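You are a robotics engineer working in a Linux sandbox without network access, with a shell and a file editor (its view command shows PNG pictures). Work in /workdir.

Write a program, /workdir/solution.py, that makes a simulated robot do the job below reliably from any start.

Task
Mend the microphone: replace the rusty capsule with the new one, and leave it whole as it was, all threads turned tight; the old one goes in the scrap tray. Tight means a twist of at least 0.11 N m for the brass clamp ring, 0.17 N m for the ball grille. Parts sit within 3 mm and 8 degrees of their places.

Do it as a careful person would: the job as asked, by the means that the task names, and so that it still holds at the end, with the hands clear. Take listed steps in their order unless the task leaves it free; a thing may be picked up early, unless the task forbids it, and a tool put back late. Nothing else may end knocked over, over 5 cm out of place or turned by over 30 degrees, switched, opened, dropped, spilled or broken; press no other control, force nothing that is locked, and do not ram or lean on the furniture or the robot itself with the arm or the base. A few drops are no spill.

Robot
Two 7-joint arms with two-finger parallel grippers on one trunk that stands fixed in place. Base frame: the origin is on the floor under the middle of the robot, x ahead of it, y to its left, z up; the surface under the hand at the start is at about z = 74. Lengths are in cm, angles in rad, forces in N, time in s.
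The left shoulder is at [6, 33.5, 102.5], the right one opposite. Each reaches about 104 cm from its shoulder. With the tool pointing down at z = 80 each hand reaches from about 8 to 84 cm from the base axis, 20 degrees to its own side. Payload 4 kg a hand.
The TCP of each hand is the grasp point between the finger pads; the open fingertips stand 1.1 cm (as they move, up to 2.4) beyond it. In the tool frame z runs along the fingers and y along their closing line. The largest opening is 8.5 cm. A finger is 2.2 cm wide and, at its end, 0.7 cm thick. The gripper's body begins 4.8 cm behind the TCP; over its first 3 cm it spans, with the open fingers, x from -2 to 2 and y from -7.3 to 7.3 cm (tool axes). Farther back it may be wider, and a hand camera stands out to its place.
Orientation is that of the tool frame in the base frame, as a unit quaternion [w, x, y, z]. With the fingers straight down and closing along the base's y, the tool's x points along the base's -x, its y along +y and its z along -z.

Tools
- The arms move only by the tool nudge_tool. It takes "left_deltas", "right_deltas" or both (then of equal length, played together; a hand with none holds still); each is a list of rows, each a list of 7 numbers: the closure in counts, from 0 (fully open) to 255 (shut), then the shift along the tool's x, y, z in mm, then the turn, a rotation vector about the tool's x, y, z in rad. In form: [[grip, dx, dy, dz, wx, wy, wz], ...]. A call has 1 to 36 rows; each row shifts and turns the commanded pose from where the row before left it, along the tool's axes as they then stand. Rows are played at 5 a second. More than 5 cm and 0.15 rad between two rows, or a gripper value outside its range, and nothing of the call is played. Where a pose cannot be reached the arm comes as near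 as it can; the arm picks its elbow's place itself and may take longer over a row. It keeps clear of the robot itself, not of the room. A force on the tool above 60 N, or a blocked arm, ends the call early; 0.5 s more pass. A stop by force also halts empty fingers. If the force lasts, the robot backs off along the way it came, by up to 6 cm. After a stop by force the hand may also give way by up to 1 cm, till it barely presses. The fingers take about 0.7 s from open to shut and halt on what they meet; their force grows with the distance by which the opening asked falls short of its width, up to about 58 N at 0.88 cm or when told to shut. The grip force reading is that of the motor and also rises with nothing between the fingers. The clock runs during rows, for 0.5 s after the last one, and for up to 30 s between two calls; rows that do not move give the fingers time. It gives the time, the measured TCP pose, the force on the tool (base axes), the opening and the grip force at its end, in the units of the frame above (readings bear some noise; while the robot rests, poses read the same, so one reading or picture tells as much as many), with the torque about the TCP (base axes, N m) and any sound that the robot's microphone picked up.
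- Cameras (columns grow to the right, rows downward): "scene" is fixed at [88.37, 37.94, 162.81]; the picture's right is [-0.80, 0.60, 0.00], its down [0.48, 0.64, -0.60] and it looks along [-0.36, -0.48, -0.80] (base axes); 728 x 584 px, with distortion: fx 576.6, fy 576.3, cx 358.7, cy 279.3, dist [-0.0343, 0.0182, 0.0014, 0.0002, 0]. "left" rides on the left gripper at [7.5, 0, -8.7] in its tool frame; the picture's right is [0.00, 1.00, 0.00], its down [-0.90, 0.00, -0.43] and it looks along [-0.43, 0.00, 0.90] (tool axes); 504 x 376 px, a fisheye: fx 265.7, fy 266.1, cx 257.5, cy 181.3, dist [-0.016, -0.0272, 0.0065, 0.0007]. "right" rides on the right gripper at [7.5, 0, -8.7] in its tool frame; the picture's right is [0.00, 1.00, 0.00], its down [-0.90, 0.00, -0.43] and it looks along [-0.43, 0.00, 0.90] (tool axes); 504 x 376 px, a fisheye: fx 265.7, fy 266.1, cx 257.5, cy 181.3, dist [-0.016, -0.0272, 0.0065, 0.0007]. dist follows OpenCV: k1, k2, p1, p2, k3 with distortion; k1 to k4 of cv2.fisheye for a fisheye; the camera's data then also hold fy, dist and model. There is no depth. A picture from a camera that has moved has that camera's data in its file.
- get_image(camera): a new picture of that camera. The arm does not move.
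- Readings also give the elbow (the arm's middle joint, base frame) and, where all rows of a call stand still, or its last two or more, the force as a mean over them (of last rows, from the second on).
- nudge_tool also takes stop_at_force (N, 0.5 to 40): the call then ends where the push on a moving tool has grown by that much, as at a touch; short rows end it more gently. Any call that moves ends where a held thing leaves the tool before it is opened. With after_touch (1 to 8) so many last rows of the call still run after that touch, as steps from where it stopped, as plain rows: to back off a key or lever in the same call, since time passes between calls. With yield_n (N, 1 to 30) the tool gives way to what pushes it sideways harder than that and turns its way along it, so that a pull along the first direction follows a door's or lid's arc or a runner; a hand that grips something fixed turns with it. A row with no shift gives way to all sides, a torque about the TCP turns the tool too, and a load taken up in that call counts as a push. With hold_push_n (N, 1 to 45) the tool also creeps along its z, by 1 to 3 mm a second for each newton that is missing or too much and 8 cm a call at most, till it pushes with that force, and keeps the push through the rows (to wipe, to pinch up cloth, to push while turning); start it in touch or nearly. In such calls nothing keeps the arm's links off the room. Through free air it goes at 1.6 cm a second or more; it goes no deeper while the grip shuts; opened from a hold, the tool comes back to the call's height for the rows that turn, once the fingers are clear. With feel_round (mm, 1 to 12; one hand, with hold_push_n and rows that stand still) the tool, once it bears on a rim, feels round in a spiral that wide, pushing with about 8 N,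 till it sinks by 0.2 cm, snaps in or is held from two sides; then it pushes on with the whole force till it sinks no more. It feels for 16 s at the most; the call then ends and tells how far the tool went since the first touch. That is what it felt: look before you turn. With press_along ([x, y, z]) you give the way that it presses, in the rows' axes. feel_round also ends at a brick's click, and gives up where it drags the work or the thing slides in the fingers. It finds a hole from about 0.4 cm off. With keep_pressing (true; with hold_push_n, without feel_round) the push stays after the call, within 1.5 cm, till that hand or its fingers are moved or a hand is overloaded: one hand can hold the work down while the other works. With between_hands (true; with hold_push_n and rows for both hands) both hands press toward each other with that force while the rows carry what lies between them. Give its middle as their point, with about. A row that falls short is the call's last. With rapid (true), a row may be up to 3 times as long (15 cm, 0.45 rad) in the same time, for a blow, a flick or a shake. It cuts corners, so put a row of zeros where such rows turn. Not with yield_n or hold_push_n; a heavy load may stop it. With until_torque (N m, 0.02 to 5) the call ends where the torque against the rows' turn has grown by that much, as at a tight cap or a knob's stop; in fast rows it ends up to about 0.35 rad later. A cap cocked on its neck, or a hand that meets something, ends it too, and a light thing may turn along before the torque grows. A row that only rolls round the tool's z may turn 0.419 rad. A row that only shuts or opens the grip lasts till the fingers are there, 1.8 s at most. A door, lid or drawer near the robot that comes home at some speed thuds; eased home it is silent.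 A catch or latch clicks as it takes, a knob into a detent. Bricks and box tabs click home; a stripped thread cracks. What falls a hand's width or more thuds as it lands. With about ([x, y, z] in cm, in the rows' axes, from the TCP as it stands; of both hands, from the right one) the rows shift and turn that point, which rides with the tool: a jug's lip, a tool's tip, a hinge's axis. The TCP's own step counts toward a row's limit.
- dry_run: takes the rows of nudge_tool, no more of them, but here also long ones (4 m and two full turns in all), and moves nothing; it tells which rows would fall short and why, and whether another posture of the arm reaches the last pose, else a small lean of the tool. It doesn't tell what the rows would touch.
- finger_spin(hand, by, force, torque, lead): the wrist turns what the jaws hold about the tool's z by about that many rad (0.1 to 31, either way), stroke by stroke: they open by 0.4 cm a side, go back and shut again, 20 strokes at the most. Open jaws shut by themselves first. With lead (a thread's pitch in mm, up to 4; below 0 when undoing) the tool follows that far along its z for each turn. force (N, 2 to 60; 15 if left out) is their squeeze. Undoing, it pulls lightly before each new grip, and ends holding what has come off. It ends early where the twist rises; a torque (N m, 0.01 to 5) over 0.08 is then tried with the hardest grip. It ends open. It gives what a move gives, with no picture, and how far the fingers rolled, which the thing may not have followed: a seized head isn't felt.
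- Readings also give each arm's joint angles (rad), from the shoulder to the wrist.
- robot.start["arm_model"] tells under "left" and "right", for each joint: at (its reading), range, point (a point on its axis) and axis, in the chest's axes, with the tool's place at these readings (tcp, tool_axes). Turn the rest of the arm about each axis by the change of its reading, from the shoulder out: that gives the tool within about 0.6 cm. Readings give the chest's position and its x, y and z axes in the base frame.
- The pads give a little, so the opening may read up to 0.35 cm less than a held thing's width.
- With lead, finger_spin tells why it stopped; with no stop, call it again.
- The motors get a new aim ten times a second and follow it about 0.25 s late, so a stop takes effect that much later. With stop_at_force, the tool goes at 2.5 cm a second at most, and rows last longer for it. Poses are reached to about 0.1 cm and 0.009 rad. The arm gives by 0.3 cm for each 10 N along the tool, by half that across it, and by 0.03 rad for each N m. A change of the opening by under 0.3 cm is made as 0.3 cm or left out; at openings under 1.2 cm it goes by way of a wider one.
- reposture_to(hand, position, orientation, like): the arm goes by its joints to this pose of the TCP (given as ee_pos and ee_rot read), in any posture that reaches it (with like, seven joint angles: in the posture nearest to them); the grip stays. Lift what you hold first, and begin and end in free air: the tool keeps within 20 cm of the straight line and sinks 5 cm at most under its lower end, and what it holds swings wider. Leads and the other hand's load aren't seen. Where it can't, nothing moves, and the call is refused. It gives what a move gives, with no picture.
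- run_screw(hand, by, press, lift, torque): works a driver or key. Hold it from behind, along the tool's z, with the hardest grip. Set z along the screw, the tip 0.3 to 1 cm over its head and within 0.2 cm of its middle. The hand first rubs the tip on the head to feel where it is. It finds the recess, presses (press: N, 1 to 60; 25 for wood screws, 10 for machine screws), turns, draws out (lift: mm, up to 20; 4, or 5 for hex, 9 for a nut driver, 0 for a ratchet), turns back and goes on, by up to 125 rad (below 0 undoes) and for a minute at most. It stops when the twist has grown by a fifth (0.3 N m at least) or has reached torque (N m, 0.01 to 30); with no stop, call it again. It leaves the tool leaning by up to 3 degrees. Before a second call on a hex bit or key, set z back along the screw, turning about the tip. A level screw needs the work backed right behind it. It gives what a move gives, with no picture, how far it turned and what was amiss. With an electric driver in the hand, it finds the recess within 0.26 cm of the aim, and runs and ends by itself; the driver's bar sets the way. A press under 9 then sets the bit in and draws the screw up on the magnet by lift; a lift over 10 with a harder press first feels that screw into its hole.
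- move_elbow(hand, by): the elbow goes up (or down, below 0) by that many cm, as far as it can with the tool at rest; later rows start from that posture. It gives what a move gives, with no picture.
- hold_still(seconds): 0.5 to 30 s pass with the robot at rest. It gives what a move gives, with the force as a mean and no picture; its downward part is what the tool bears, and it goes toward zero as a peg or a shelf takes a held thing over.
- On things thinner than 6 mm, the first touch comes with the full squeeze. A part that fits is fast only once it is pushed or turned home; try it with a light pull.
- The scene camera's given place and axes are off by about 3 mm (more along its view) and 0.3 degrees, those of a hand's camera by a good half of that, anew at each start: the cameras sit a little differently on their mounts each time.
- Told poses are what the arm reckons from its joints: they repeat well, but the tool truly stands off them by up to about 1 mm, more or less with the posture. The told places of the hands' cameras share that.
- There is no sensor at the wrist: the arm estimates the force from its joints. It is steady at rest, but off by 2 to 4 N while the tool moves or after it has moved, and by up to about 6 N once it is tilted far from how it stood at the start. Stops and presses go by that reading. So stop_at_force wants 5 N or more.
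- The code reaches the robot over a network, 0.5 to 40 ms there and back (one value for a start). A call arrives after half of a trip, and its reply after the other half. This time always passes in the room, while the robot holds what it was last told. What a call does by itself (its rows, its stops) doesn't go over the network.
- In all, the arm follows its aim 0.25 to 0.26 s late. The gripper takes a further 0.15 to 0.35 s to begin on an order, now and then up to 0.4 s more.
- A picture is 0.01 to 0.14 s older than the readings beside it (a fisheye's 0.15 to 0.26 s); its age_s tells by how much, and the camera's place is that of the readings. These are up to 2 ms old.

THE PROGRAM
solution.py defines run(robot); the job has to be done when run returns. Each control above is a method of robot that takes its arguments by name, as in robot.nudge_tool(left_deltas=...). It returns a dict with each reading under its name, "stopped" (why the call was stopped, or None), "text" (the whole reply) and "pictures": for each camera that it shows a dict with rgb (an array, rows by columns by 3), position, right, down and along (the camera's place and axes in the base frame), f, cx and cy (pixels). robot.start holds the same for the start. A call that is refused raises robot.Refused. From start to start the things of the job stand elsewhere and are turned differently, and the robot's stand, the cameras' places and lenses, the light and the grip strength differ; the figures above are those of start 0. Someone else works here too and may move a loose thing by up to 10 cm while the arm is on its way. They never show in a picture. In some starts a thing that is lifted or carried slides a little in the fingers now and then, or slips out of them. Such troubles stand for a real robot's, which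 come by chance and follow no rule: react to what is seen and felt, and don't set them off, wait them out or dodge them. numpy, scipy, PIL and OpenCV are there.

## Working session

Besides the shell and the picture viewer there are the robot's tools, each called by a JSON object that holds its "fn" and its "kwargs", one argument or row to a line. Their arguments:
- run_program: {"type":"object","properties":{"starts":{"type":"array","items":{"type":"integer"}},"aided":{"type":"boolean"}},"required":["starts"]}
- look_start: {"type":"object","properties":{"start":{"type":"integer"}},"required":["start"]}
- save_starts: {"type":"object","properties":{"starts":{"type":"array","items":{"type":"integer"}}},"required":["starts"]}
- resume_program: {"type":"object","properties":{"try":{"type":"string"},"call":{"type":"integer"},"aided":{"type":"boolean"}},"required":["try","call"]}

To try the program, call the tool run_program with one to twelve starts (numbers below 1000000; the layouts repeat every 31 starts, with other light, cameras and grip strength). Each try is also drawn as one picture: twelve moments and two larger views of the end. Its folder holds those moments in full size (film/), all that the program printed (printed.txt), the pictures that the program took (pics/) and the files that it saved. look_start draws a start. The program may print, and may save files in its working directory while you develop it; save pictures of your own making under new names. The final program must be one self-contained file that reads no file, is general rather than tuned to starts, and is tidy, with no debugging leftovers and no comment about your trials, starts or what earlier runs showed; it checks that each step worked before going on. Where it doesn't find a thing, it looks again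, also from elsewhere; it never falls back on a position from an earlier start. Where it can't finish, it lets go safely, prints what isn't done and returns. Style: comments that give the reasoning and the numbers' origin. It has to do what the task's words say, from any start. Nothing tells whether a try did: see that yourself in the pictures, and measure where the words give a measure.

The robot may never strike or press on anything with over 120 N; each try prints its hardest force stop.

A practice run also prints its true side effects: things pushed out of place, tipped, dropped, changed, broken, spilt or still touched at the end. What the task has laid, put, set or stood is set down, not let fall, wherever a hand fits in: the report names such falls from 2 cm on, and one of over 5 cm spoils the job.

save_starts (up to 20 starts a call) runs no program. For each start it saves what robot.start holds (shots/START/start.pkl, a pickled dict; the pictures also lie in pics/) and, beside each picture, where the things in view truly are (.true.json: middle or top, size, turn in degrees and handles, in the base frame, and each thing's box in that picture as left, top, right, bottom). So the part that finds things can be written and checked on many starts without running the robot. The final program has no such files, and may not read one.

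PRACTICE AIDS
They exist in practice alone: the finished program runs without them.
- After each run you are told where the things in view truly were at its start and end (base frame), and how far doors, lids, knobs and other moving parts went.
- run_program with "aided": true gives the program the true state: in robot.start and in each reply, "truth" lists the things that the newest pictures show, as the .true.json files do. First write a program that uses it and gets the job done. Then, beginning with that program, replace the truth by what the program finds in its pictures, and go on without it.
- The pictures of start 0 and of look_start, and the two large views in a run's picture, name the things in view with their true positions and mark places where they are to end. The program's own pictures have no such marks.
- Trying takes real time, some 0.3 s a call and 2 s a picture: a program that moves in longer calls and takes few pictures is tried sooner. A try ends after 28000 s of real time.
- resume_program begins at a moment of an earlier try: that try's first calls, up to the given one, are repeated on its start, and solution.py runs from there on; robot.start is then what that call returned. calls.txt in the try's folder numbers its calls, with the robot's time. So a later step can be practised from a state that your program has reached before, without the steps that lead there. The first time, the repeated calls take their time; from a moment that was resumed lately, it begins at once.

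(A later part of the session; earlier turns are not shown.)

```bash
cd /workdir; cat src/c_arm.py
```

```text
# ---------------------------------------------------------------------------------------- moving

DOWN = np.diag([-1.0, 1.0, -1.0])  # the tool's axes with the fingers down, at yaw 0
HAND = 31.0  # from the wrist to the TCP, by the arm's model
REACH = 72.8  # from the shoulder to the wrist; stretched straight it is 73.5
ROLL_END = 2.85  # the wrist rolls 3.05 rad either way
OPEN = 8.5
LIGHT, FIRM, HARD = 18, 30, 200  # grips, in N; the last is more than any gripper has

# The tool is turned by yaw about the vertical and then tipped over by the rotation vector lean; jaws
# is the opening asked for. What a target leaves out stays as it was, but a new place gets its own lean.
Pose = namedtuple("Pose", "place yaw lean jaws", defaults=[None] * 4)


class Trouble(Exception):
    """A step didn't work out."""


def axes_of(pose):
    return rot(pose.lean) @ rot(pose.yaw * UP) @ DOWN


class Link:
    """The robot with its latest readings, and what it has heard."""

    def __init__(self, robot):
        self.robot, self.now, self.sounds = robot, robot.start, ""
        self.strength = 58.0  # of the grippers; the first hard grip tells the true figure
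        self.arms = Arm(self, "left"), Arm(self, "right")

    def call(self, control, **arguments):
        try:
            self.now = getattr(self.robot, control)(**arguments)
        except self.robot.Refused as reason:
            raise Trouble(f"a move was refused: {reason}") from None
        self.sounds += "".join(line for line in self.now["text"].split("\n") if line.startswith("heard"))

    def picture(self, camera):
        time.sleep(0.3)  # a picture is up to 0.26 s old, and has to show the arm at rest
        reply = self.robot.get_image(camera=camera)
        self.now = {**self.now, **reply}
        return reply["pictures"][camera]

    def play(self, paths, **options):
        """Run arms through their lists of poses; True if a touch, a twist or the like ended that early."""
        for first in range(0, max(map(len, paths.values())), 36):
            batch = {arm: poses[first:first + 36] for arm, poses in paths.items()}
            self.call("nudge_tool", **{f"{arm.side}_deltas": arm.rows(poses) for arm, poses in batch.items()}, **options)
            if self.now["stopped"] or "feel_round" in options:
                # Now the rows of both arms count from where the tools stand.
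                for arm in self.arms:
                    arm.aim = min(batch.get(arm) or [arm.aim], key=arm.miss)
                    arm.correct(1.0)
                return True
            for arm, poses in batch.items():
                arm.aim = poses[-1]
        return False


class Arm:
    """One arm. Rows count from the commanded pose, not the measured one, so that pose is kept here."""

    def __init__(self, link, side):
        self.link, self.side = link, side
        self.shoulder = np.array([6.0, 33.0 if side == "left" else -33.0, 102.5])
        self.span = 0.0, 0.0  # the openings that go with the last grip
        self.aim = Pose(self.place, 0.0, np.zeros(3), OPEN)
        self.correct(1.0)

    def reading(self, name):
        return np.array(self.link.now[f"{self.side}_{name}"], float)

    place = property(lambda self: self.reading("ee_pos"))
    axes = property(lambda self: Rotation.from_quat(np.roll(self.reading("ee_rot"), -1)).as_matrix())
    force = property(lambda self: self.reading("contact_force"))
    twist = property(lambda self: self.reading("torque")[2])
    opening = property(lambda self: float(self.reading("opening")))

    def miss(self, pose):
        return length(self.place - pose.place) + 10 * length(rotvec(self.axes.T @ axes_of(pose)))

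    def correct(self, part):
        """Move what is taken for the commanded pose by that part of the way to the measured one."""
        aim = self.aim
        yaw = aim.yaw + rotvec(rot(aim.lean).T @ self.axes @ (rot(aim.yaw * UP) @ DOWN).T)[2]
        measured = self.place, yaw, rotvec(self.axes @ (rot(yaw * UP) @ DOWN).T)
        self.aim = Pose(*(a + part * (b - a) for a, b in zip(aim, measured)), aim.jaws)

    def yaw_at(self, roll):
        """The yaw at which the right wrist stands at this roll."""
        return self.aim.yaw + roll - self.reading("joint angles")[6]

    def lean_for(self, place):
        """The least lean toward the shoulder that brings a place within reach; the farther, the more to spare."""
        out = unit(at(place - self.shoulder, 0))
        for angle in np.arange(0, 0.95, 0.004):
            lean = angle * np.cross(out, UP)
            if length(place + rot(lean) @ (HAND * UP) - self.shoulder) <= REACH - 5 * angle:
                break
        return lean

    def path(self, targets, step=4.0, roll=0.22):
        """The poses, row by row, on straight lines through the targets."""
        poses, start = [], self.aim
        for end in targets:
            if end.place is not None:
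                place = np.array(end.place, float)
                end = end._replace(place=place, lean=self.lean_for(place) if end.lean is None else end.lean)
            end = Pose(*(a if b is None else b for a, b in zip(start, end)))
            way, tip, turn = length(end.place - start.place), length(end.lean - start.lean), abs(end.yaw - start.yaw)
            # A row may turn by 0.15 rad, or by more if it only rolls and shifts by less than 1 mm.
            count = min(max(way / step, (tip + turn) / min(roll, 0.14)), max(way / min(step, 0.09), turn / roll, tip / 0.005))
            count = max(1, int(np.ceil(count - 1e-6)))
            poses += [Pose(*(a + (b - a) * (i + 1) / count for a, b in zip(start[:3], end)), end.jaws)
                      for i in range(count)]
            start = end
        return poses

    def rows(self, poses):
        return [[float(np.clip(255 * (1 - b.jaws / OPEN), 0, 255)),
                 *np.round(10 * axes_of(a).T @ (b.place - a.place), 6).tolist(),
                 *np.round(rotvec(axes_of(a).T @ axes_of(b)), 7).tolist()]
                for a, b in zip([self.aim] + poses, poses)]

    def play(self, *targets, step=4.0, roll=0.22, **options):
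        """A move that may be in touch with something; True if it was stopped."""
        return self.link.play({self: self.path(targets, step, roll)}, **options)

    def go(self, *targets, step=4.0):
        """A move through free air, checked at its end."""
        if self.play(*targets, step=step):
            raise Trouble(f"the {self.side} arm {self.link.now['stopped']}")
        if self.miss(self.aim) > 1.0:
            self.correct(1.0)
            raise Trouble(f"the {self.side} arm fell short")
        self.correct(0.3)  # a little each time, since the readings scatter by half a mm

    def take_posture(self, pose, joints):
        """The start may have the shoulder flipped, with its first joint near the end of its range."""
        turn = np.roll(Rotation.from_matrix(axes_of(pose)).as_quat(), 1)
        self.link.call("reposture_to", hand=self.side, position=list(pose.place), orientation=turn.tolist(), like=joints)
        self.aim = pose._replace(place=np.array(pose.place, float), jaws=self.aim.jaws)
        self.correct(1.0)

    def raised(self, by):
        return Pose(self.aim.place + by * UP, lean=self.aim.lean)

    def squeeze(self, width, force, give=0.0):
        """The grip begins 0.2 cm under a thing's width, less what foam gives, and has its whole strength 0.75 cm further on."""
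        self.play(Pose(jaws=max(0, width - give - 0.2 - 0.75 * force / self.link.strength)))
        if give:
            self.link.call("hold_still", seconds=1.0)  # foam resists at first, and gives way a moment later
        self.span = width - (1.3 if give else 0.3), width + 0.3
        return self.holds()

    def holds(self):
        """Whether the jaws still have what they last shut on; empty, they read under 0.5 N, and foam gives 5 N a cm."""
        return self.reading("finger_force") > 0.75 and self.span[0] < self.opening < self.span[1]
```

```bash
cd /workdir; head -c 29000 src/d_job.py
```

```text
# --------------------------------------------------------------------------------------- the job

HOLD_Z = 83.3  # the left hand's grip: clear of the stand below and of the right fingers above
HANDLE_WIDTH = 3.17  # at that height
SIDEWAYS = np.array([-np.pi / 2, 0, 0])  # the lean that points the left fingers toward -y
LEFT_REST = Pose([45, 42, 115], np.pi / 2, np.zeros(3))  # clear of the tray and the leaflet
RIGHT_REST = Pose([43, -20, 116], 0.0, np.zeros(3))
# Postures for these poses with the elbow up and the shoulder's joints in the middle of their ranges.
LEFT_JOINTS = [-0.3, 0.2, -0.1, 1.3, 0.0, 1.65, 1.8]
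RIGHT_JOINTS = [0.0, 0.3, -0.6, 1.3, 0.2, 1.65, 2.6]
FRONT = -np.pi  # the yaw that puts the right camera in front, away from the leaflet
OVER_LEAFLET = 110.0  # the leaflet stands between robot and microphone, and is 26.5 cm high
OVER_GRILLE = 95.5  # with the TCP here the fingertips clear the whole microphone
CLEAR = 94.5  # the foot of a carried part: 2.7 cm over the opened microphone, since it may slide in the fingers
MEETING = np.array([46.0, -8.0, 115.0])  # where the hands pass a part, with room for the left camera to swing under
PITCH = 0.09  # of both threads
THREAD = {RING: 12.0, GRILLE: 15.0}  # their free run: a little under two, and two and a half turns
TIGHT = {RING: 0.11, GRILLE: 0.17}  # as the task asks
# The grips for carrying; the capsules are pulled and pushed by friction.
GRIP = {GRILLE: FIRM, FILTER: 0, RING: FIRM, OLD: HARD, NEW: HARD}
# A part on its side is gripped this far from its foot: the grille at its band, a capsule clear of its flange,
# and the ring with half a finger, so that it can be stood on the table.
WAIST = {GRILLE: 3.25, FILTER: 1.7, RING: 1.2, OLD: 2.5, NEW: 2.5}
PARKED = GRILLE, FILTER, RING  # in the order in which they come off
SEEN = 0.2  # the least quality of a fit from close by: a blurred thing gets 0.3, the bare table under 0.1


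def top(stack):
    return max(part.seat + part.height for part in stack)


class Job:
    def __init__(self, robot):
        self.link = Link(robot)
        self.left, self.right = self.link.arms
        self.camera = np.array([7.5, 0.0, -8.7])  # the right camera's place in the tool's axes
        self.places = {}  # where the things on the table were last seen or left
        self.stack = [NECK, OLD, RING, FILTER, GRILLE]  # what is on the microphone
        self.axis = None  # the microphone's axis, as the right arm reckons places
        self.held = None  # the part that the right hand carries
        self.way_in = []  # the poses by which the left hand has come to the handle
        self.hold_z = None  # the left hand's height while it holds the handle
        self.left_offset = np.zeros(2)  # what the left arm reckons differently
        self.troubled = False  # whether the last step was broken off
        self.upset = set()  # the parts with which there was trouble; they may have fallen over
        self.bumps = []  # the poses in which the fingers have come down on something

    # Looking

    def look(self):
        # The picture's own place is up to 1.5 mm off the TCP's reading, by which the arm is steered.
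        picture = self.link.picture("right")
        return View(picture, self.right.place + self.right.axes @ self.camera)

    def travel(self, xy, z=None, yaw=FRONT, jaws=None):
        """Take the right hand up, across at a height that clears everything in front of the leaflet, and down to z."""
        here = self.right.aim.place
        high = CLEAR + self.held.hold if self.held else OVER_GRILLE
        if self.axis is None or here[2] > OVER_LEAFLET - 1:
            high = OVER_LEAFLET
        high = max(high, z or high)
        rise = [Pose(at(here, high)), Pose()] if here[2] < high - 0.3 else []
        sink = [Pose(at(xy, z))] if z and z < high else []
        self.right.go(*rise, Pose(at(xy, high), yaw, jaws=jaws), *sink)

    def spot(self, view, thing):
        """A thing's fit in a view, or None. From afar, the new capsule is told by its block and its gold top."""
        if thing is NEW and (block := view.find(BLOCK)):
            self.places[BLOCK] = block.place[:2]
            if view.coloured(NEW, at(block.place, IN_BLOCK)) > 0.1:
                return block._replace(place=at(block.place, IN_BLOCK))
        others = [at(xy, TABLE + other.height / 2) for other, xy in self.places.items() if other in PARKED and other is not thing]
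        if thing.seat:
            others += [at(self.axis, z) for z in (86.5, 88.5, 90.5)]  # the microphone's head
        return view.find(thing, thing in self.upset, others)

    def lookouts(self, thing):
        """Places from which to look for a thing, the likeliest first; 5 cm short, so the fingers don't hide it."""
        if thing in self.places:
            yield self.places[thing] - (5 * (thing is TRAY), 0), None
        self.release()  # the left arm may hide it
        if fit := self.spot(View(self.link.picture("scene")), thing):
            yield fit.place[:2], None
        middle = np.array([60.0, 0.0]) if self.axis is None else self.axis
        for offset in ((0, -15), (0, 8), (-2, -35), (8, -20)):
            yield middle + offset, 103

    def posture(self, part, xy):
        """How a part that may have fallen rests, or None. From one side an outline fits two postures, so three looks vote."""
        if xy[0] < self.axis[0] - 17:
            return None  # the leaflet's foot is 8 to 17 cm behind the microphone, and the hand doesn't go past it
        fits = []
        for yaw in (FRONT - np.pi / 2, FRONT + np.pi / 2, FRONT):
            self.travel(xy, TABLE + 10 if self.clearance(part, xy, yaw) > 0 else None, yaw)
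            fits.append(list(self.look().rests(part, xy, fallen=True, reach=1.2)))
        best = max(max(zip(*fits), key=lambda same: sum(fit.quality for fit in same)), key=lambda fit: fit.quality)
        return best if best.quality > part.least else None

    def search(self, thing):
        for xy, z in self.lookouts(thing):
            if self.axis is not None:
                xy = np.array([max(xy[0], self.axis[0] - 10), xy[1]])  # keep off the leaflet
                if xy[1] > self.axis[1] + 2:
                    self.release()  # with the right hand there, the left couldn't get out any more
            self.travel(xy, z, jaws=None if self.held else OPEN)
            view = self.look()
            fit = self.spot(view, thing)
            if fit and thing.seat and (fit.place[1] > self.axis[1] - 5 or length(fit.place[:2] - self.axis) < 11):
                self.release()  # there the left hand is in the way
            if fit and thing in self.upset and fit.place[2] != IN_BLOCK:
                fit = self.posture(thing, (fit.place + thing.height / 2 * fit.turn[:, 2])[:2])
            if fit:
                self.places[thing] = fit.place[:2]
                return fit, view
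        raise Trouble(f"the {thing.name} wasn't found")

    def survey(self):
        """Find stand, block and tray roughly, and bring the right hand over the microphone."""
        for camera in ("scene", "left", "right"):  # the last is the most exact
            view = View(self.link.robot.start["pictures"][camera])
            self.places.update({thing: fit.place[:2] for thing in (STAND, BLOCK, TRAY) if (fit := view.find(thing))})
        if BLOCK in self.places:
            self.places[NEW] = self.places[BLOCK]
        self.left.take_posture(LEFT_REST, LEFT_JOINTS)
        self.right.take_posture(RIGHT_REST, RIGHT_JOINTS)
        if STAND not in self.places:
            self.search(STAND)
        self.travel(self.places[STAND], 100, 0.0)
        self.axis = self.places[STAND]

    def see_stand(self, view, leeway):
        stand = view.find(STAND)
        if stand is None or length(stand.place[:2] - self.axis) > leeway:
            self.axis = self.places[STAND] = (stand or self.search(STAND)[0]).place[:2]
            raise Trouble("the microphone isn't where it was")
        return stand

    def see_head(self, view, xy):
        head = self.stack[-1]
        fit = view.fit(head.shape, at(xy, head.seat), reach=0.7)
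        if fit.quality < SEEN:
            raise Trouble(f"the {head.name} wasn't seen on the microphone")
        return fit.place[:2]

    def calibrate(self):
        """Two looks from opposite sides: their mean is the axis, half their difference the camera's error.

        The camera's error in height shows in the size of the stand's foot.
        """
        views, feet = [], []
        for yaw in (0.0, FRONT):
            self.travel(self.axis, 94.5, yaw, jaws=OPEN)
            views.append(self.look())
            feet.append(views[-1].fit(STAND.shape, self.see_stand(views[-1], 2.0).place, lift=True).place)
            self.axis = np.mean(feet, 0)[:2]
        lower = np.mean(feet, 0)[2] - TABLE
        for view in views:
            view.eye -= lower * UP
        first, second = (self.see_head(view, foot) for view, foot in zip(views, feet))
        self.axis = self.places[STAND] = (first + second) / 2
        self.camera += self.right.axes.T @ at(self.axis - second, -lower)

    # Holding the handle

    def beside(self, gap, z=HOLD_Z, lean=SIDEWAYS):
        return Pose(at(self.axis + self.left_offset + (0, gap), z), np.pi / 2, lean)

    def steady(self):
        """Grip the handle from the left, while the right camera watches that it stays where and as it is."""
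        if self.hold_z:
            return
        left = self.left
        self.calibrate()
        # The camera's mount reaches 5.3 cm down, so the hand stays higher till that has passed the tray.
        for leg in ([self.beside(20, 110, SIDEWAYS / 2), self.beside(12, 96)], [self.beside(5, HOLD_Z + 1.5)]):
            self.way_in += leg
            left.go(*leg)
            self.see_stand(self.look(), 1.0)
        left.go(self.beside(0), Pose(jaws=HANDLE_WIDTH + 0.6), step=2)
        if not left.squeeze(HANDLE_WIDTH, HARD):
            raise Trouble("the left hand missed the handle")
        self.link.strength = float(left.reading("finger_force"))
        upright = self.axis
        self.axis = self.see_head(self.look(), upright)
        for _ in range(2):
            if length(self.axis - upright) > 0.12:
                # The grip has tipped the handle; the head follows the hand about one to one.
                left.play(Pose(left.aim.place + at(upright - self.axis, 0), lean=SIDEWAYS))
                self.axis = self.see_head(self.look(), upright)
        self.left_offset = left.place[:2] - (self.axis + upright) / 2
        self.hold_z = left.place[2]

    def press_handle(self, force):
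        """Press the handle into its stand; held sideways, the left hand gives by 0.055 cm a newton."""
        self.left.play(Pose(at(self.left.aim.place, self.hold_z - 0.055 * force), lean=self.left.aim.lean))

    def release(self):
        left = self.left
        if self.hold_z:
            self.press_handle(0)
        self.hold_z = None
        if self.way_in:
            left.go(Pose(jaws=OPEN))
            left.go(*self.way_in[::-1], LEFT_REST)
        self.way_in = []

    # Parts on the table

    def grip(self, part, force=None, arm=None, width=None):
        if not any((arm or self.right).squeeze(width or part.width, force or GRIP[part], give) for give in part.gives):
            raise Trouble(f"the {part.name} wasn't gripped")

    def check_held(self):
        if not self.right.holds():
            raise Trouble(f"the {self.held.name} has left the fingers")

    def free_spot(self, aisle=0):
        """The nearest place to the right of the microphone with room for the open hand, and that much more along y."""
        def far(xy):
            return np.linalg.norm(PLAN - xy, axis=2)

        self.travel(self.axis + (-3, -18))
        self.check_held()
        view = self.look()
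        bare = cv2.morphologyEx((view.plan(view.table) > 0.5).astype(np.uint8), cv2.MORPH_CLOSE, np.ones((3, 3), np.uint8))
        room = cv2.distanceTransform(bare, cv2.DIST_L2, 5) * CELL
        # The open hand is 7.3 cm wide to each side, the grille 2.6 cm; the camera stands out by 10 cm.
        nearest = np.min([far(xy + (0, y)) for xy in self.places.values() for y in (-aisle, 0, aisle)], 0)
        crowd = np.maximum(0, 10.5 - nearest) + np.maximum(0, 5.5 - room)
        stretch = far(self.right.shoulder[:2])
        cost = far(self.axis) + 8 * crowd + np.maximum(0, stretch - 62)
        cost[(room < 3.5) | (far(self.axis) < 15) | (stretch > 68) | (PLAN[..., 0] < self.axis[0] - 6 + aisle / 2)
             | (PLAN[..., 1] > self.axis[1] - 6)] = np.inf
        if not np.isfinite(cost.min()):
            raise Trouble("there is no free place on the table")
        return PLAN[np.unravel_index(cost.argmin(), cost.shape)]

    def touch_down(self, pose):
        """Lower the carried part till it meets something, and let go. It may have slid by 2.4 cm, or lie 1.2 cm flatter."""
        arm, part = self.right, self.held
        arm.go(pose._replace(place=pose.place + 8 * UP), pose._replace(place=pose.place + 2.8 * UP))
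        self.check_held()
        for force in (5, 7):  # the force reading wanders by up to 4 N, so an early touch is tried again
            touched = arm.play(pose._replace(place=pose.place - 2.2 * UP), step=0.35, stop_at_force=force)
            self.check_held()
            if arm.place[2] < pose.place[2] + 0.4:
                break
        if not touched or arm.place[2] > pose.place[2] + 2.4:
            raise Trouble(f"the {part.name} found no floor")
        arm.play(Pose(jaws=min(OPEN, arm.span[1] + 1.3)))
        self.held = None

    def set_down(self, place):
        part = self.held
        lean = self.right.lean_for(place + (part.hold + 2) * UP)
        self.touch_down(Pose(place + rot(lean) @ (part.hold * UP), lean=lean))
        self.places[part] = place[:2]

    def park(self, spot, yaw=FRONT):
        self.right.go(Pose(at(spot, self.right.aim.place[2]), yaw))
        self.set_down(at(spot, TABLE))

    def clearance(self, part, xy, yaw):
        """The room left by the open hand's links (6 cm to each side) and its camera, over a part at this yaw."""
        out, across = axes_of(Pose(yaw=yaw, lean=np.zeros(3))).T[:2, :2]
        links, camera = xy + np.outer(np.linspace(-6, 6, 13), across), xy + 8.5 * out
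        rooms = [np.linalg.norm(links - place, axis=1).min() - 1.5 - thing.width / 2
                 for thing, place in self.places.items() if thing not in (part, BLOCK, STAND, TRAY)]
        rooms += [np.linalg.norm(links - self.axis, axis=1).min() - 6, length(camera - self.axis) - 6]
        return min(*rooms, min(*links[:, 0], camera[0]) - (self.axis[0] - 13.5))  # the leaflet's face, at the links' height

    def bumped(self, xy, yaw):
        """How often the fingers have met something there, at about this yaw."""
        return sum(length(pose.place[:2] - xy) < 3 and abs(np.sin(pose.yaw - yaw)) < 0.6 for pose in self.bumps)

    def descend(self, part, *poses, force=10):
        if self.right.play(*poses, step=0.5, stop_at_force=force):
            self.bumps.append(self.right.aim)
            raise Trouble(f"the fingers met something at the {part.name}")

    def lift(self, part, width=None):
        self.grip(part, width=width)
        self.held = part
        del self.places[part]
        self.right.go(self.right.raised(3), step=1.5)
        self.check_held()

    def pick_standing(self, part, place):
        arm = self.right
        yaws = {i: FRONT + i * np.pi / 6 for i in (0, 1, -1, 2, -2, 3, -3)}
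        rooms = {i: min(1.0, self.clearance(part, place[:2], yaw)) - 2 * self.bumped(place[:2], yaw) for i, yaw in yaws.items()}
        first = max(rooms, key=rooms.get)
        self.travel(place, place[2] + part.hold + 4, yaws[first])
        view = self.look()
        fit = view.fit(part.shape, place)
        if fit.quality < SEEN or view.coloured(part, fit.place) < 0.15:
            raise Trouble(f"the {part.name} isn't where it was")
        tcp = fit.place + part.hold * UP
        self.descend(part, Pose(at(tcp, arm.aim.place[2]), jaws=part.width + 2), Pose(tcp))
        # Two grips at right angles put the part on the tool's axis.
        second = next((i for i in (first + 3, first - 3) if rooms.get(i, 0) > 0.3), None)
        if second is not None:
            arm.squeeze(part.width, min(LIGHT, GRIP[part]), part.gives[0] / 2)
            arm.play(Pose(jaws=part.width + 1.2), Pose(yaw=yaws[second]))
        self.lift(part)

    def astride(self, part, xy, yaw, lean, width):
        """The pose with the open jaws round a lying part, and the lowest corner of a finger 0.25 cm over the table."""
        x, y, z = np.abs(axes_of(Pose(yaw=yaw, lean=lean))[2])
        behind = 2.4 + (0.25 + 1.1 * x + (width / 2 + 1.7) * y - part.width / 2) / z
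        return Pose(at(xy, TABLE + part.width / 2) + rot(lean) @ (behind * UP), yaw, lean, min(OPEN, width + 2))

    def pick_lying(self, part, fit):
        """Grip a part across its axis or, where it has rolled against something, by its ends."""
        arm, axis = self.right, fit.turn[:, 2]
        along = unit(axis[:2])
        extent = part.shape[0] @ fit.turn[:2].T @ along
        lean = arm.lean_for(fit.place + 2 * UP)
        options = []
        for quarter in range(-7, 4):
            yaw, across = np.arctan2(along[1], along[0]) + quarter * np.pi / 2, quarter % 2 == 0
            width = part.width if across else np.ptp(extent)
            xy = fit.place[:2] + (WAIST[part] * axis[:2] if across else (extent.min() + width / 2) * along)
            pose = self.astride(part, xy, yaw, lean, width)
            tips = xy + np.outer((-1, 1), (width / 2 + 1.35) * axes_of(pose)[:2, 1])
            room = min(np.linalg.norm(tips - place, axis=1).min() - thing.width / 2 - 1.1
                       for thing, place in self.places.items() if thing is not part)
            if arm.yaw_at(-ROLL_END) < yaw < arm.yaw_at(ROLL_END):
                merit = min(room, 0.8) + 0.3 * across + 0.1 * min(self.clearance(part, xy, yaw), 1) - self.bumped(xy, yaw)
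                options.append((merit - pose.place[2], pose, width, across))
        _, pose, width, across = max(options, key=lambda option: option[0])
        self.travel(pose.place, TABLE + 10, pose.yaw, pose.jaws)
        self.descend(part, pose)
        self.lift(part, width)
        return across and length(lean) < 0.15

    def fetch(self, part):
        """Pick a part up; one that is to go on the microphone has to be upright for that."""
        fit, view = self.search(part)
        for other in PARKED:
            if other in self.places and other is not part and (seen := self.spot(view, other)):
                self.places[other] = seen.place[:2]
        axis = fit.turn[:, 2]
        lying = abs(axis[2]) < 0.99
        if lying:
            square = self.pick_lying(part, fit)
        else:
            self.pick_standing(part, at(fit.place, min(fit.place[2], fit.place[2] + part.height * axis[2])))
        if part is OLD or axis[2] > 0.99:
            return
        if not lying:
            self.turn_over(part)
        elif square:
            self.stand_up(part, axis)
        else:
            self.park(self.free_spot(aisle=8))  # there it can be gripped across
        raise Trouble(f"the {part.name} had fallen over")

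    def stand_up(self, part, axis):
        """Lay the carried part down, grip it again leaning toward its top, and lean back.

        The hand can lean by 0.5 rad toward its camera and by 1.15 rad away from it before either nears the table.
        """
        arm, top_at_camera = self.right, axis @ self.right.axes[:, 0] > 0
        spot = self.free_spot(aisle=8)
        # With the hinge 0.15 rad off the line from the shoulder, both leans leave the wrist equally far from it.
        hinge = rot(-0.15 * UP) @ unit(at(spot - arm.shoulder[:2], 0))
        yaw = FRONT + np.pi / 2 + np.arctan2(hinge[1], hinge[0])
        self.park(spot, yaw if top_at_camera else yaw - np.pi)
        pose = self.astride(part, spot, yaw, -0.5 * hinge, part.width)
        arm.go(arm.raised(7), Pose(yaw=yaw, jaws=pose.jaws), pose._replace(place=pose.place + 6 * UP))
        self.descend(part, pose)
        self.lift(part)
        tilt = np.arccos(axis[2])
        if tilt > 2.4:
            tilt -= 1.4  # too far for one go; let go half way, it would topple back and roll off, so it goes on its side
        swing = min(tilt, 1.65) * hinge
        behind = rot(swing) @ (pose.place - at(spot, TABLE + part.width / 2))
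        self.touch_down(Pose(at(spot, TABLE + WAIST[part]) + behind, lean=pose.lean + swing))
        self.places[part] = spot
        arm.go(arm.raised(7))

    def turn_over(self, part):
        """The left hand takes the carried part from the side, rolls it by half a turn and hands it back."""
        arm, left = self.right, self.left
        tcp = MEETING + (part.hold - part.height / 2) * UP
        self.release()
        self.travel(tcp, tcp[2])
        self.check_held()
        # The left fingertips reach only 0.8 cm past the part's middle, so a right finger has room between them.
        self.way_in = [Pose(MEETING + (0, 12, 0), lean=SIDEWAYS)]
        left.go(*self.way_in, Pose(jaws=part.width + 2))
        left.go(Pose(MEETING + (0, 1.6, 0), lean=SIDEWAYS), step=2)
        self.grip(part, arm=left)
        arm.play(Pose(jaws=part.width + 1))
        arm.go(arm.raised(5.5))
        left.go(Pose(yaw=left.aim.yaw + np.pi))
        arm.go(Pose(tcp), step=1)
        self.grip(part)
        self.release()

    # Taking apart

    def straddle(self, part, yaw):
        self.travel(self.axis, yaw=yaw, jaws=part.width + 2)
        self.descend(part, Pose(at(self.axis, part.seat + part.hold)), force=12)

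    def unscrew(self, part):
        arm, left = self.right, self.left
        self.press_handle(8)
        self.straddle(part, arm.yaw_at(-ROLL_END + 0.2))
        z = part.seat + part.hold
        for stroke in range(7):
            self.grip(part, FIRM if stroke < 4 else HARD)
            gap, end = arm.place[2] - left.place[2], arm.yaw_at(ROLL_END)
            rise = PITCH * (end - arm.aim.yaw) / (2 * np.pi)
            # At the top of its thread a part blocks unless it is drawn up, so each stroke draws it by 1.5 mm,
            # and the first is preceded by a pull, in case it has dropped back there.
            turn = [Pose(at(self.axis, z + 0.15), arm.aim.yaw + 0.25), Pose(at(self.axis, z + rise + 0.15), end)]
            z += rise
            for poses in [turn] if stroke else [[], turn]:
                arm.play(*poses, Pose(at(self.axis, z + 0.6)))
                if arm.place[2] - left.place[2] - gap > 0.35:  # on its thread, the hands part by 0.2 cm at most
                    return
            arm.go(Pose(at(self.axis, z)), Pose(jaws=part.width + 1.2), Pose(yaw=arm.yaw_at(-ROLL_END)))
        raise Trouble(f"the {part.name} doesn't come off")

    def pull(self, part):
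        """Pull the hands apart in steps of about 5 N; True once the capsule follows freely."""
        arm, left = self.right, self.left
        self.grip(part)
        start, z, rest = arm.aim, arm.place[2], arm.force[2]
        self.link.sounds = ""
        for _ in range(9):
            self.link.play({arm: arm.path([arm.raised(0.25)], 0.126), left: left.path([left.raised(-0.25)], 0.126)})
            if free := "pop" in self.link.sounds or (arm.place[2] - z > 0.6 and rest - arm.force[2] < 5):
                break
        else:
            arm.play(start, Pose(jaws=part.width + 2))
        self.press_handle(0)
        return free

    def unplug(self, part):
        arm = self.right
        self.straddle(part, FRONT)
        if self.pull(part):
            return
        # Stretched far out, the shoulder has only 12 N to spare for a pull. A lean of 0.55 rad draws the
        # wrist in by 16 cm; the TCP then stands a little higher and nearer, so that the pads meet the capsule.
        out = unit(at(self.axis - arm.shoulder[:2], 0))
        slanted = Pose(at(self.axis, OVER_GRILLE) - 0.4 * out, FRONT + np.arctan2(out[1], out[0]), 0.55 * np.cross(out, UP))
        arm.go(Pose(at(self.axis, OVER_GRILLE)), slanted)
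        self.descend(part, arm.raised(part.seat + part.hold + 0.25 - OVER_GRILLE), force=12)
        if not self.pull(part):
            raise Trouble(f"the {part.name} doesn't come out")
        arm.play(arm.raised(2), step=0.5)

    def take_off(self, part):
        arm = self.right
        self.steady()
        if part in TIGHT:
            self.unscrew(part)
        elif part is FILTER:
            self.press_handle(10)
            self.straddle(part, FRONT)
            self.grip(part, LIGHT)
        else:
            self.unplug(part)
        over = max(top(self.stack[:-1]) + 1.2 + part.hold, arm.aim.place[2])
        limit = 30 if part is FILTER else 15  # the foam may cling to the capsule with up to 20 N
        if arm.play(Pose(at(self.axis, over)), step=0.5, stop_at_force=limit) and arm.holds():
            raise Trouble(f"the {part.name} is still fast")
        self.held = self.stack.pop()
        self.check_held()

    def remove(self, part):
        if part in self.stack:
            self.take_off(part)
            self.park(self.free_spot())

    def in_tray(self):
        """Whether something inside the tray's walls isn't red; standing or lying, the capsule fills a disc 2 cm wide."""
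        tray, view = self.search(TRAY)
        inside = (np.abs((PLAN - tray.place[:2]) @ tray.turn[:2, :2]) < (5.8, 3.8)).all(2)
        return share(inside & (view.plan(view.colours["red"], TRAY_FLOOR + 1) < 0.5), 1.0).max() > 0.5

    def find_tray(self):
        """Look for the tray, then again from nearer, till two looks agree."""
        for _ in range(3):
            tray, _ = self.search(TRAY)
            self.travel(tray.place[:2] - (3, 0), 88)
            near = self.look().find(TRAY)
            if near and length(near.place - tray.place) < 1.5:
                return near
        raise Trouble("the scrap tray doesn't stay in one place")

    def scrap(self, part):
        if part in self.stack:
            self.take_off(part)
        self.release()  # the tray lies under the left arm
        if not self.held:
            if self.in_tray():
                return
            self.fetch(part)
        self.set_down(at(self.find_tray().place, TRAY_FLOOR))
        if not self.in_tray():
            raise Trouble(f"the {part.name} isn't in the tray")

    # Putting together

    def sag(self):
        """How far the carried part has slid down in the fingers; to the hand's camera, that looks like a shift toward it."""
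        arm, part = self.right, self.held
        if part is FILTER:
            return 0.4  # squashed foam has no fixed outline, so it just gets some leeway
        foot = arm.place + part.hold * arm.axes[:, 2]
        toward, across, _ = (self.look().fit(part.shape, foot, rot(arm.aim.lean), 1.4).place - foot) @ arm.axes
        if not -1.0 < toward < 1.4 or abs(across) > 0.45:
            raise Trouble(f"the {part.name} is askew in the fingers")
        beside, _, behind = np.abs(self.camera)
        return max(0.0, toward / (beside - toward) * (behind + part.hold - part.height / 2))

    def lower_on(self, part, yaw):
        """Lower the carried part along the axis till it bears on its thread or seat, up to 0.3 cm over its place."""
        def sinks(xy, force):
            low = min(home, arm.place[2]) - 0.6
            arm.play(Pose(at(xy, (arm.place[2] + low) / 2)), Pose(at(xy, low)), step=0.3, stop_at_force=force)
            self.check_held()
            return arm.place[2] < home + sag + 0.6

        arm, home = self.right, part.seat + part.hold
        self.travel(self.axis, yaw=yaw)
        self.check_held()
        sag = self.sag()
        arm.go(Pose(at(self.axis, top(self.stack) + part.hold + sag + 0.7)), step=1.5)
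        # The squashed filter springs back as it goes over the capsule, and that is felt as a touch.
        down = sinks(self.axis, 6) or (part is FILTER and sinks(self.axis, 10))
        if not down:
            # The spiral leaves the commanded pose up to 0.8 cm off; the touch after it sets that right.
            arm.play(Pose(), Pose(), hold_push_n=10, feel_round=4)
            down = sinks(arm.place, 6)
        if not down or arm.opening < part.width - 0.25:
            raise Trouble(f"the {part.name} doesn't go down")
        self.stack.append(part)
        self.held = None

    def push_home(self):
        """Press in steps of about 5 N till the capsule snaps in; that takes up to 45 N."""
        arm = self.right
        start, rest = arm.aim.place, arm.force[2]
        for _ in range(12):
            if "snap" in self.link.sounds or arm.force[2] - rest > 45:
                break
            arm.play(arm.raised(-0.3), step=0.15)
        arm.play(Pose(start), Pose(jaws=NEW.width + 2))
        return "snap" in self.link.sounds

    def plug_in(self):
        sel
```

```bash
cd /workdir; tail -c +28900 src/d_job.py; cat dev/log.py; cat dev/letgo.py
```

```text
se(jaws=NEW.width + 2))
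        return "snap" in self.link.sounds

    def plug_in(self):
        self.link.sounds = ""
        self.lower_on(NEW, self.right.aim.yaw)
        if self.push_home():
            return
        # A weak grip slides down the capsule; the shut fingertips can push on its top instead.
        z = top([NEW]) + 2.4
        self.right.go(Pose(at(self.axis, z + 1.5)), Pose(jaws=0))
        self.right.play(Pose(at(self.axis, z - 0.5)), step=0.3, stop_at_force=6)
        if not self.push_home():
            raise Trouble("the new capsule doesn't snap in")

    def screw_on(self, part):
        arm, left = self.right, self.left
        self.lower_on(part, 0.0)
        z = part.seat + part.hold + 0.25
        arm.go(Pose(jaws=part.width + 1.2), Pose(at(self.axis, z)))  # so that it settles square, in case it has slid
        # Over the last half rad the twist grows to twice what is asked. Then the thread blocks, and what is
        # left of a stroke may turn the handle in the left hand; so the last strokes are short.
        short = 0.15
        turned, twist, stopped = 0.0, 0.0, False
        while turned < THREAD[part] + 3 * np.pi:
            self.grip(part, LIGHT if part is GRILLE else FIRM)
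            # While the arm moves, its torque reading wanders by up to 0.25 N m, so a stop proves nothing,
            # and a short stroke follows it.
            free = 0 if stopped else THREAD[part] - turned
            start = arm.aim.yaw
            end = max(arm.yaw_at(-ROLL_END), start - max(free, short))
            sink = PITCH * (start - end) / (2 * np.pi)
            stopped = arm.play(Pose(at(self.axis, z - 0.12)), Pose(at(self.axis, z - 0.12 - sink), end),
                               **(dict(until_torque=0.45) if free > short else dict(roll=0.05)))
            turned += start - arm.aim.yaw
            z -= PITCH * (start - arm.aim.yaw) / (2 * np.pi)
            # At rest, the twist is what both arms lose as the jaws open. That is good to 0.05 N m, so it
            # takes two strokes whose mean is 0.07 N m more than is asked.
            loaded = arm.twist - left.twist
            arm.play(Pose(jaws=part.width + 1.2))
            before, twist = twist, (loaded - arm.twist + left.twist) / 2
            if (before + twist) / 2 > TIGHT[part] + 0.07:
                if turned < THREAD[part] - np.pi:
                    raise Trouble(f"the {part.name} has jammed after {turned:.1f} rad")
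                return print(f"The {part.name} is tight: {max(before, twist):.2f} N m after {turned:.1f} rad.")
            if arm.aim.yaw - arm.yaw_at(-ROLL_END) < 3 * short:
                back = min(arm.yaw_at(ROLL_END), arm.aim.yaw + max(0, THREAD[part] - turned) + 2.5)
                arm.go(Pose(at(self.axis, z), back))
        raise Trouble(f"the {part.name} doesn't get tight")

    def mount(self, part):
        self.steady()
        self.remove(part)  # after a failed try it comes off again, for a fresh grip on the table
        self.fetch(part)
        if not self.hold_z:
            raise Trouble(f"the left hand had to make way for the {part.name}")
        if part in TIGHT:
            self.screw_on(part)
        elif part is FILTER:
            self.lower_on(part, self.right.aim.yaw)
            self.right.play(Pose(jaws=part.width + 2))
            self.travel(self.axis, yaw=self.right.aim.yaw)
            view = self.look()
            if view.coloured(part, at(self.axis, part.seat)) < 0.7:
                self.held = self.stack.pop()
                raise Trouble(f"the {part.name} hasn't stayed on")
        else:
            self.plug_in()

    def inspect(self):
        """Let go of the handle, and see that the microphone stands by itself."""
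        self.travel(self.axis, jaws=OPEN)
        self.release()
        view = self.look()
        self.see_head(view, self.see_stand(view, 1.0).place)

    # The whole

    def recover(self, keep):
        """Get the right hand clear and, but for the part to keep, empty; find out what has become of a lost part."""
        arm, part = self.right, self.held
        self.link.call("hold_still", seconds=1.5)  # while a part slides, the grip reads slack
        if not self.hold_z:
            self.release()
        if part and arm.holds():
            return None if part is keep else self.park(self.free_spot())
        self.held = None
        arm.play(Pose(jaws=min(OPEN, arm.opening + 2)))
        if self.hold_z:
            self.press_handle(0)  # a pull may have lifted it
        if self.axis is not None:
            self.travel(arm.aim.place, yaw=arm.aim.yaw)
        if part:
            self.places[part] = arm.aim.place[:2]
            if self.hold_z and length(self.places[part] - self.axis) < 10:  # the arm takes that far to stop
                self.straddle(part, FRONT)
                if arm.squeeze(part.width, LIGHT if part is FILTER else FIRM, part.gives[0]):
                    self.stack.append(part)
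                arm.play(Pose(jaws=part.width + 2))

    def attempt(self, step, *parts):
        for _ in range(10):  # a part that has fallen takes up to four goes to be found and stood up
            try:
                if self.troubled:
                    self.recover(keep=OLD if step == self.scrap else None)
                self.troubled = False
                step(*parts)
                return True
            except Trouble as trouble:
                self.troubled = True
                self.upset.update(parts)
                print(f"Trouble: {trouble}.")
        return False

    def leave(self):
        self.release()
        if self.axis is not None:
            self.travel(self.axis + (0, -10), 103, jaws=OPEN)

    def run(self):
        steps = [("finding the microphone", self.survey)]
        steps += [(f"taking off the {part.name}", self.remove, part) for part in PARKED]
        steps += [("putting the rusty capsule in the tray", self.scrap, OLD)]
        steps += [(f"fitting the {part.name}", self.mount, part) for part in (NEW, RING, FILTER, GRILLE)]
        steps += [("leaving the microphone in its stand", self.inspect)]
        undone, blocked = [], False
        for name, step, *parts in steps:
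            if blocked or not self.attempt(step, *parts):
                undone.append(name)
                # Once the rusty capsule is out, the microphone can be put together wherever that has ended.
                blocked = blocked or step != self.scrap or OLD in self.stack
        if not self.attempt(self.leave):
            undone.append("taking the hands clear")
        print(f"Not done: {', '.join(undone)}." if undone else "The microphone is mended.")


def run(robot):
    Job(robot).run()


# ---- dev logging (not part of the solution)
import time as _time, pickle as _pickle, traceback as _tb, sys as _sys
_LOG = open('log.txt', 'w')
def _w(s): _LOG.write(s + '\n'); _LOG.flush()
def _where():
    f, names = _sys._getframe(2), []
    while f:
        if isinstance(f.f_locals.get('self'), Job) and not f.f_code.co_name.startswith(('<', '_')) and f.f_code.co_name not in ('run', 'attempt', 'look'):
            p = f.f_locals.get('part')
            names.append(f.f_code.co_name + (':' + p.name.split()[-1] if p else ''))
        f = f.f_back
    return '/'.join(names[::-1])
def _truth(r):
    S = {'ball grille': 'G', 'black pop filter': 'F', 'brass clamp ring': 'R', 'rusty capsule': 'O', 'new capsule': 'N', 'microphone handle': 'H', 'service stand': 'S', 'capsule block': 'B', 'scrap tray': 'T', 'microphone leaflet': 'L'}
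    out = []
    for t in r.get('truth', []):
        if 'centre' in t:
            x = f"{S.get(t['name'], t['name'])}{t['centre']}y{t['yaw']:.0f}t{t['tilt']}".replace(' ', '')
            if _SEEN.get(t['name']) != x: out.append(x)
            _SEEN[t['name']] = x
    return ' '.join(out)
_SEEN = {}
_N = [0]; _J = []; _LAST = [[]]
_call, _picture, _fit = Link.call, Link.picture, View.fit
def _logcall(self, control, **a):
    _t = _time.time(); _call(self, control, **a); r = self.now; _N[0] += 1
    s = f"#{_N[0]} t={r['clock']:.1f} ({_time.time()-_t:.0f}) {_where()}"
    for side in ('right', 'left'):
        if side + '_deltas' in a or (side == 'right' and control != 'nudge_tool'):
            s += f" {side[0].upper()} p={r[side+'_ee_pos']} j7={r[side+'_joint angles'][6]:.2f} f={r[side+'_contact_force']} tz={r[side+'_torque'][2]} w={r[side+'_opening']} ff={r[side+'_finger_force']}".replace(', ', ',')
    if 'left_deltas' not in a: s += f" Lz={r['left_ee_pos'][2]} Lfz={r['left_contact_force'][2]} Ltz={r['left_torque'][2]}"
    if r['stopped']: s += ' STOP ' + r['stopped'][:200]
    for l in r['text'].split('\n'):
        if not l.startswith(('left', 'right', 'chest', 'clock', 'stopped')): s += ' {' + l[:150] + '}'
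    t = _truth(r)
    if t: s += ' TRUTH ' + t
    _w(s); _J.append((_N[0], _where(), r['left_joint angles'], r['right_joint angles']))
    return r
def _logpic(self, camera):
    old = self.now['right_ee_pos']; self.now = {k: v for k, v in self.now.items() if k != 'truth'}
    p = _picture(self, camera); r = self.now; _N[0] += 1
    _w(f"#{_N[0]} PIC {camera} {_where()} {_truth(r)}" + (f" tcp={r['right_ee_pos']}" if r['right_ee_pos'] != old else ''))
    _pickle.dump({'pic': p, 'now': {k: v for k, v in self.now.items() if k not in ('pictures', 'arm_model')}, 'truth': r.get('truth'), 'where': _where(), 'camera': _JOB[0].camera.copy()}, open(f'p{_N[0]:03d}.pkl', 'wb'))
    return p
def _logfit(self, solid, xy, *a, **k):
    out = _fit(self, solid, xy, *a, **k)
    if _sys._getframe(1).f_code.co_name not in ('find', 'rests'): _w(f"     fit {_sys._getframe(1).f_code.co_name} {np.round(xy,2)} -> {np.round(out[0],2)} q={out[2]:.2f}")
    return out
_find = View.find
def _logfind(self, thing, *a, **k):
    out = _find(self, thing, *a, **k)
    _w(f"     find {thing.name} " + (f"{np.round(out[0],2)} q={out[2]:.2f} {_ta(out)}" if out else 'none'))
    return out
def _ta(f): return f"tilt {np.degrees(np.arccos(np.clip(f.turn[2,2],-1,1))):.0f} az {np.degrees(np.arctan2(f.turn[1,2],f.turn[0,2])):.0f}" if f.turn[2,2]<.99 else ''
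_posture = Job.posture
def _logposture(self, part, xy):
    out = _posture(self, part, xy); _w(f"     POSTURE {part.name} at {np.round(xy,1)} " + (f"{np.round(out[0],2)} q={out[2]:.2f} {_ta(out)}" if out else 'none')); return out
Job.posture = _logposture
View.find = _logfind
Link.call, Link.picture, View.fit = _logcall, _logpic, _logfit
_print = print
def print(*a):
    _print(*a); _w('PRINT ' + ' '.join(map(str, a)))
    if str(a[0]).startswith('Trouble') and _JOB:
        _JOB[0].link.picture('scene'); _JOB[0].link.picture('right'); _JOB[0].link.picture('left')
_JOB = []; _init = Job.__init__
def _jobinit(self, robot): _init(self, robot); _JOB.append(self)
Job.__init__ = _jobinit
_cal = Job.calibrate
def _logcal(self): _cal(self); _w(f'     calibrated axis {self.axis.round(2)} camera {self.camera.round(2)}')
Job.calibrate = _logcal
_THINGS = dict(GRILLE=GRILLE, FILTER=FILTER, RING=RING, OLD=OLD, NEW=NEW, NECK=NECK, STAND=STAND, BLOCK=BLOCK, TRAY=TRAY)
_NAME = {v: k for k, v in _THINGS.items()}
def _lit(v):
    if isinstance(v, Thing): return _NAME[v]
    if isinstance(v, Pose): return 'Pose(' + ','.join(map(_lit, v)) + ')'
    if isinstance(v, np.ndarray): return f'np.array({v.round(5).tolist()})'
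    if isinstance(v, set): return 'set(' + _lit(list(v)) + ')'
    if isinstance(v, dict): return '{' + ','.join(f'{_lit(k)}:{_lit(x)}' for k, x in v.items()) + '}'
    if isinstance(v, (list, tuple)): return '[' + ','.join(map(_lit, v)) + ']'
    if isinstance(v, (np.floating, float)): return repr(float(v))
    if isinstance(v, np.bool_): return repr(bool(v))
    return repr(v)
_attempt = Job.attempt; _STEP = [0]; _RESUME = {}
def _logattempt(self, step, *a):
    _STEP[0] += 1
    if _RESUME:
        if _STEP[0] < _RESUME['step']: return True
        if _STEP[0] == _RESUME['step']:
            self.__dict__.update(_RESUME['job']); self.link.strength = _RESUME['strength']; _N[0] = _RESUME['call']
            self.left.aim, self.right.aim = _RESUME['aims']
            if _RESUME.get('sync'): self.left.correct(1.0); self.right.correct(1.0)
            if 'experiment' in globals(): experiment(self); raise SystemExit
    job = {k: v for k, v in self.__dict__.items() if k not in ('link', 'left', 'right')}
    with open('states.txt', 'a') as f:
        f.write('_RESUME = ' + _lit(dict(call=_N[0], step=_STEP[0], job=job, strength=self.link.strength, aims=[self.left.aim, self.right.aim])) + '\n')
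    return _attempt(self, step, *a)
Job.attempt = _logattempt
_run = run
def run(robot):
    t0, c0 = _time.time(), _time.process_time()
    _w('start ' + _truth(robot.start))
    try: _run(robot)
    except SystemExit: pass
    except Exception: print(_tb.format_exc()[-900:])
    for c in ('scene', 'right', 'left'):
        r = robot.get_image(camera=c); _w(f'end {c} ' + _truth(r))
        _pickle.dump({'pic': r['pictures'][c], 'truth': r.get('truth')}, open(f'end_{c}.pkl', 'wb'))
    _pickle.dump({'J': _J, 'model': robot.start.get('arm_model')}, open('joints.pk', 'wb'))
    print(f'real {_time.time()-t0:.0f} s, cpu {_time.process_time()-c0:.0f} s')

# ---- dev experiment: each part is let go once, somewhere on its way to the microphone
_DROPPED = set(); _travel = Job.travel; _RNG = []
def _droptravel(self, xy, z=None, yaw=FRONT, jaws=None):
    part, arm = self.held, self.right
    if not part or part in _DROPPED or _sys._getframe(1).f_code.co_name != 'lower_on': return _travel(self, xy, z, yaw, jaws)
    if not _RNG: _RNG.append(np.random.default_rng(int(abs(self.link.robot.start['right_ee_pos'][0]) * 100)))
    _DROPPED.add(part); high = CLEAR + part.hold
    poses = arm.path([Pose(at(arm.aim.place, high)), Pose(), Pose(at(xy, high), yaw)])
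    way = np.cumsum([length(b.place - a.place) for a, b in zip([arm.aim] + poses, poses)])
    k = int(np.searchsorted(way, _RNG[0].uniform(0.1, 0.9) * way[-1]))
    poses = poses[:k] + [p._replace(jaws=part.width + 0.5) for p in poses[k:k + 2]]
    self.link.play({arm: poses})
    _print(f'LET GO {part.name} at {(arm.place - at(self.axis, TABLE)).round(0)}')
    raise Trouble(f'the {part.name} was let go')
Job.travel = _droptravel
def _allsteps(self):
    self.attempt(self.survey)
    for part in PARKED: self.attempt(self.remove, part)
    self.attempt(self.scrap, OLD)
    for part in (NEW, RING, FILTER, GRILLE): _print('MOUNTED', part.name, self.attempt(self.mount, part))
    self.attempt(self.inspect); self.attempt(self.leave)
Job.run = _allsteps
```

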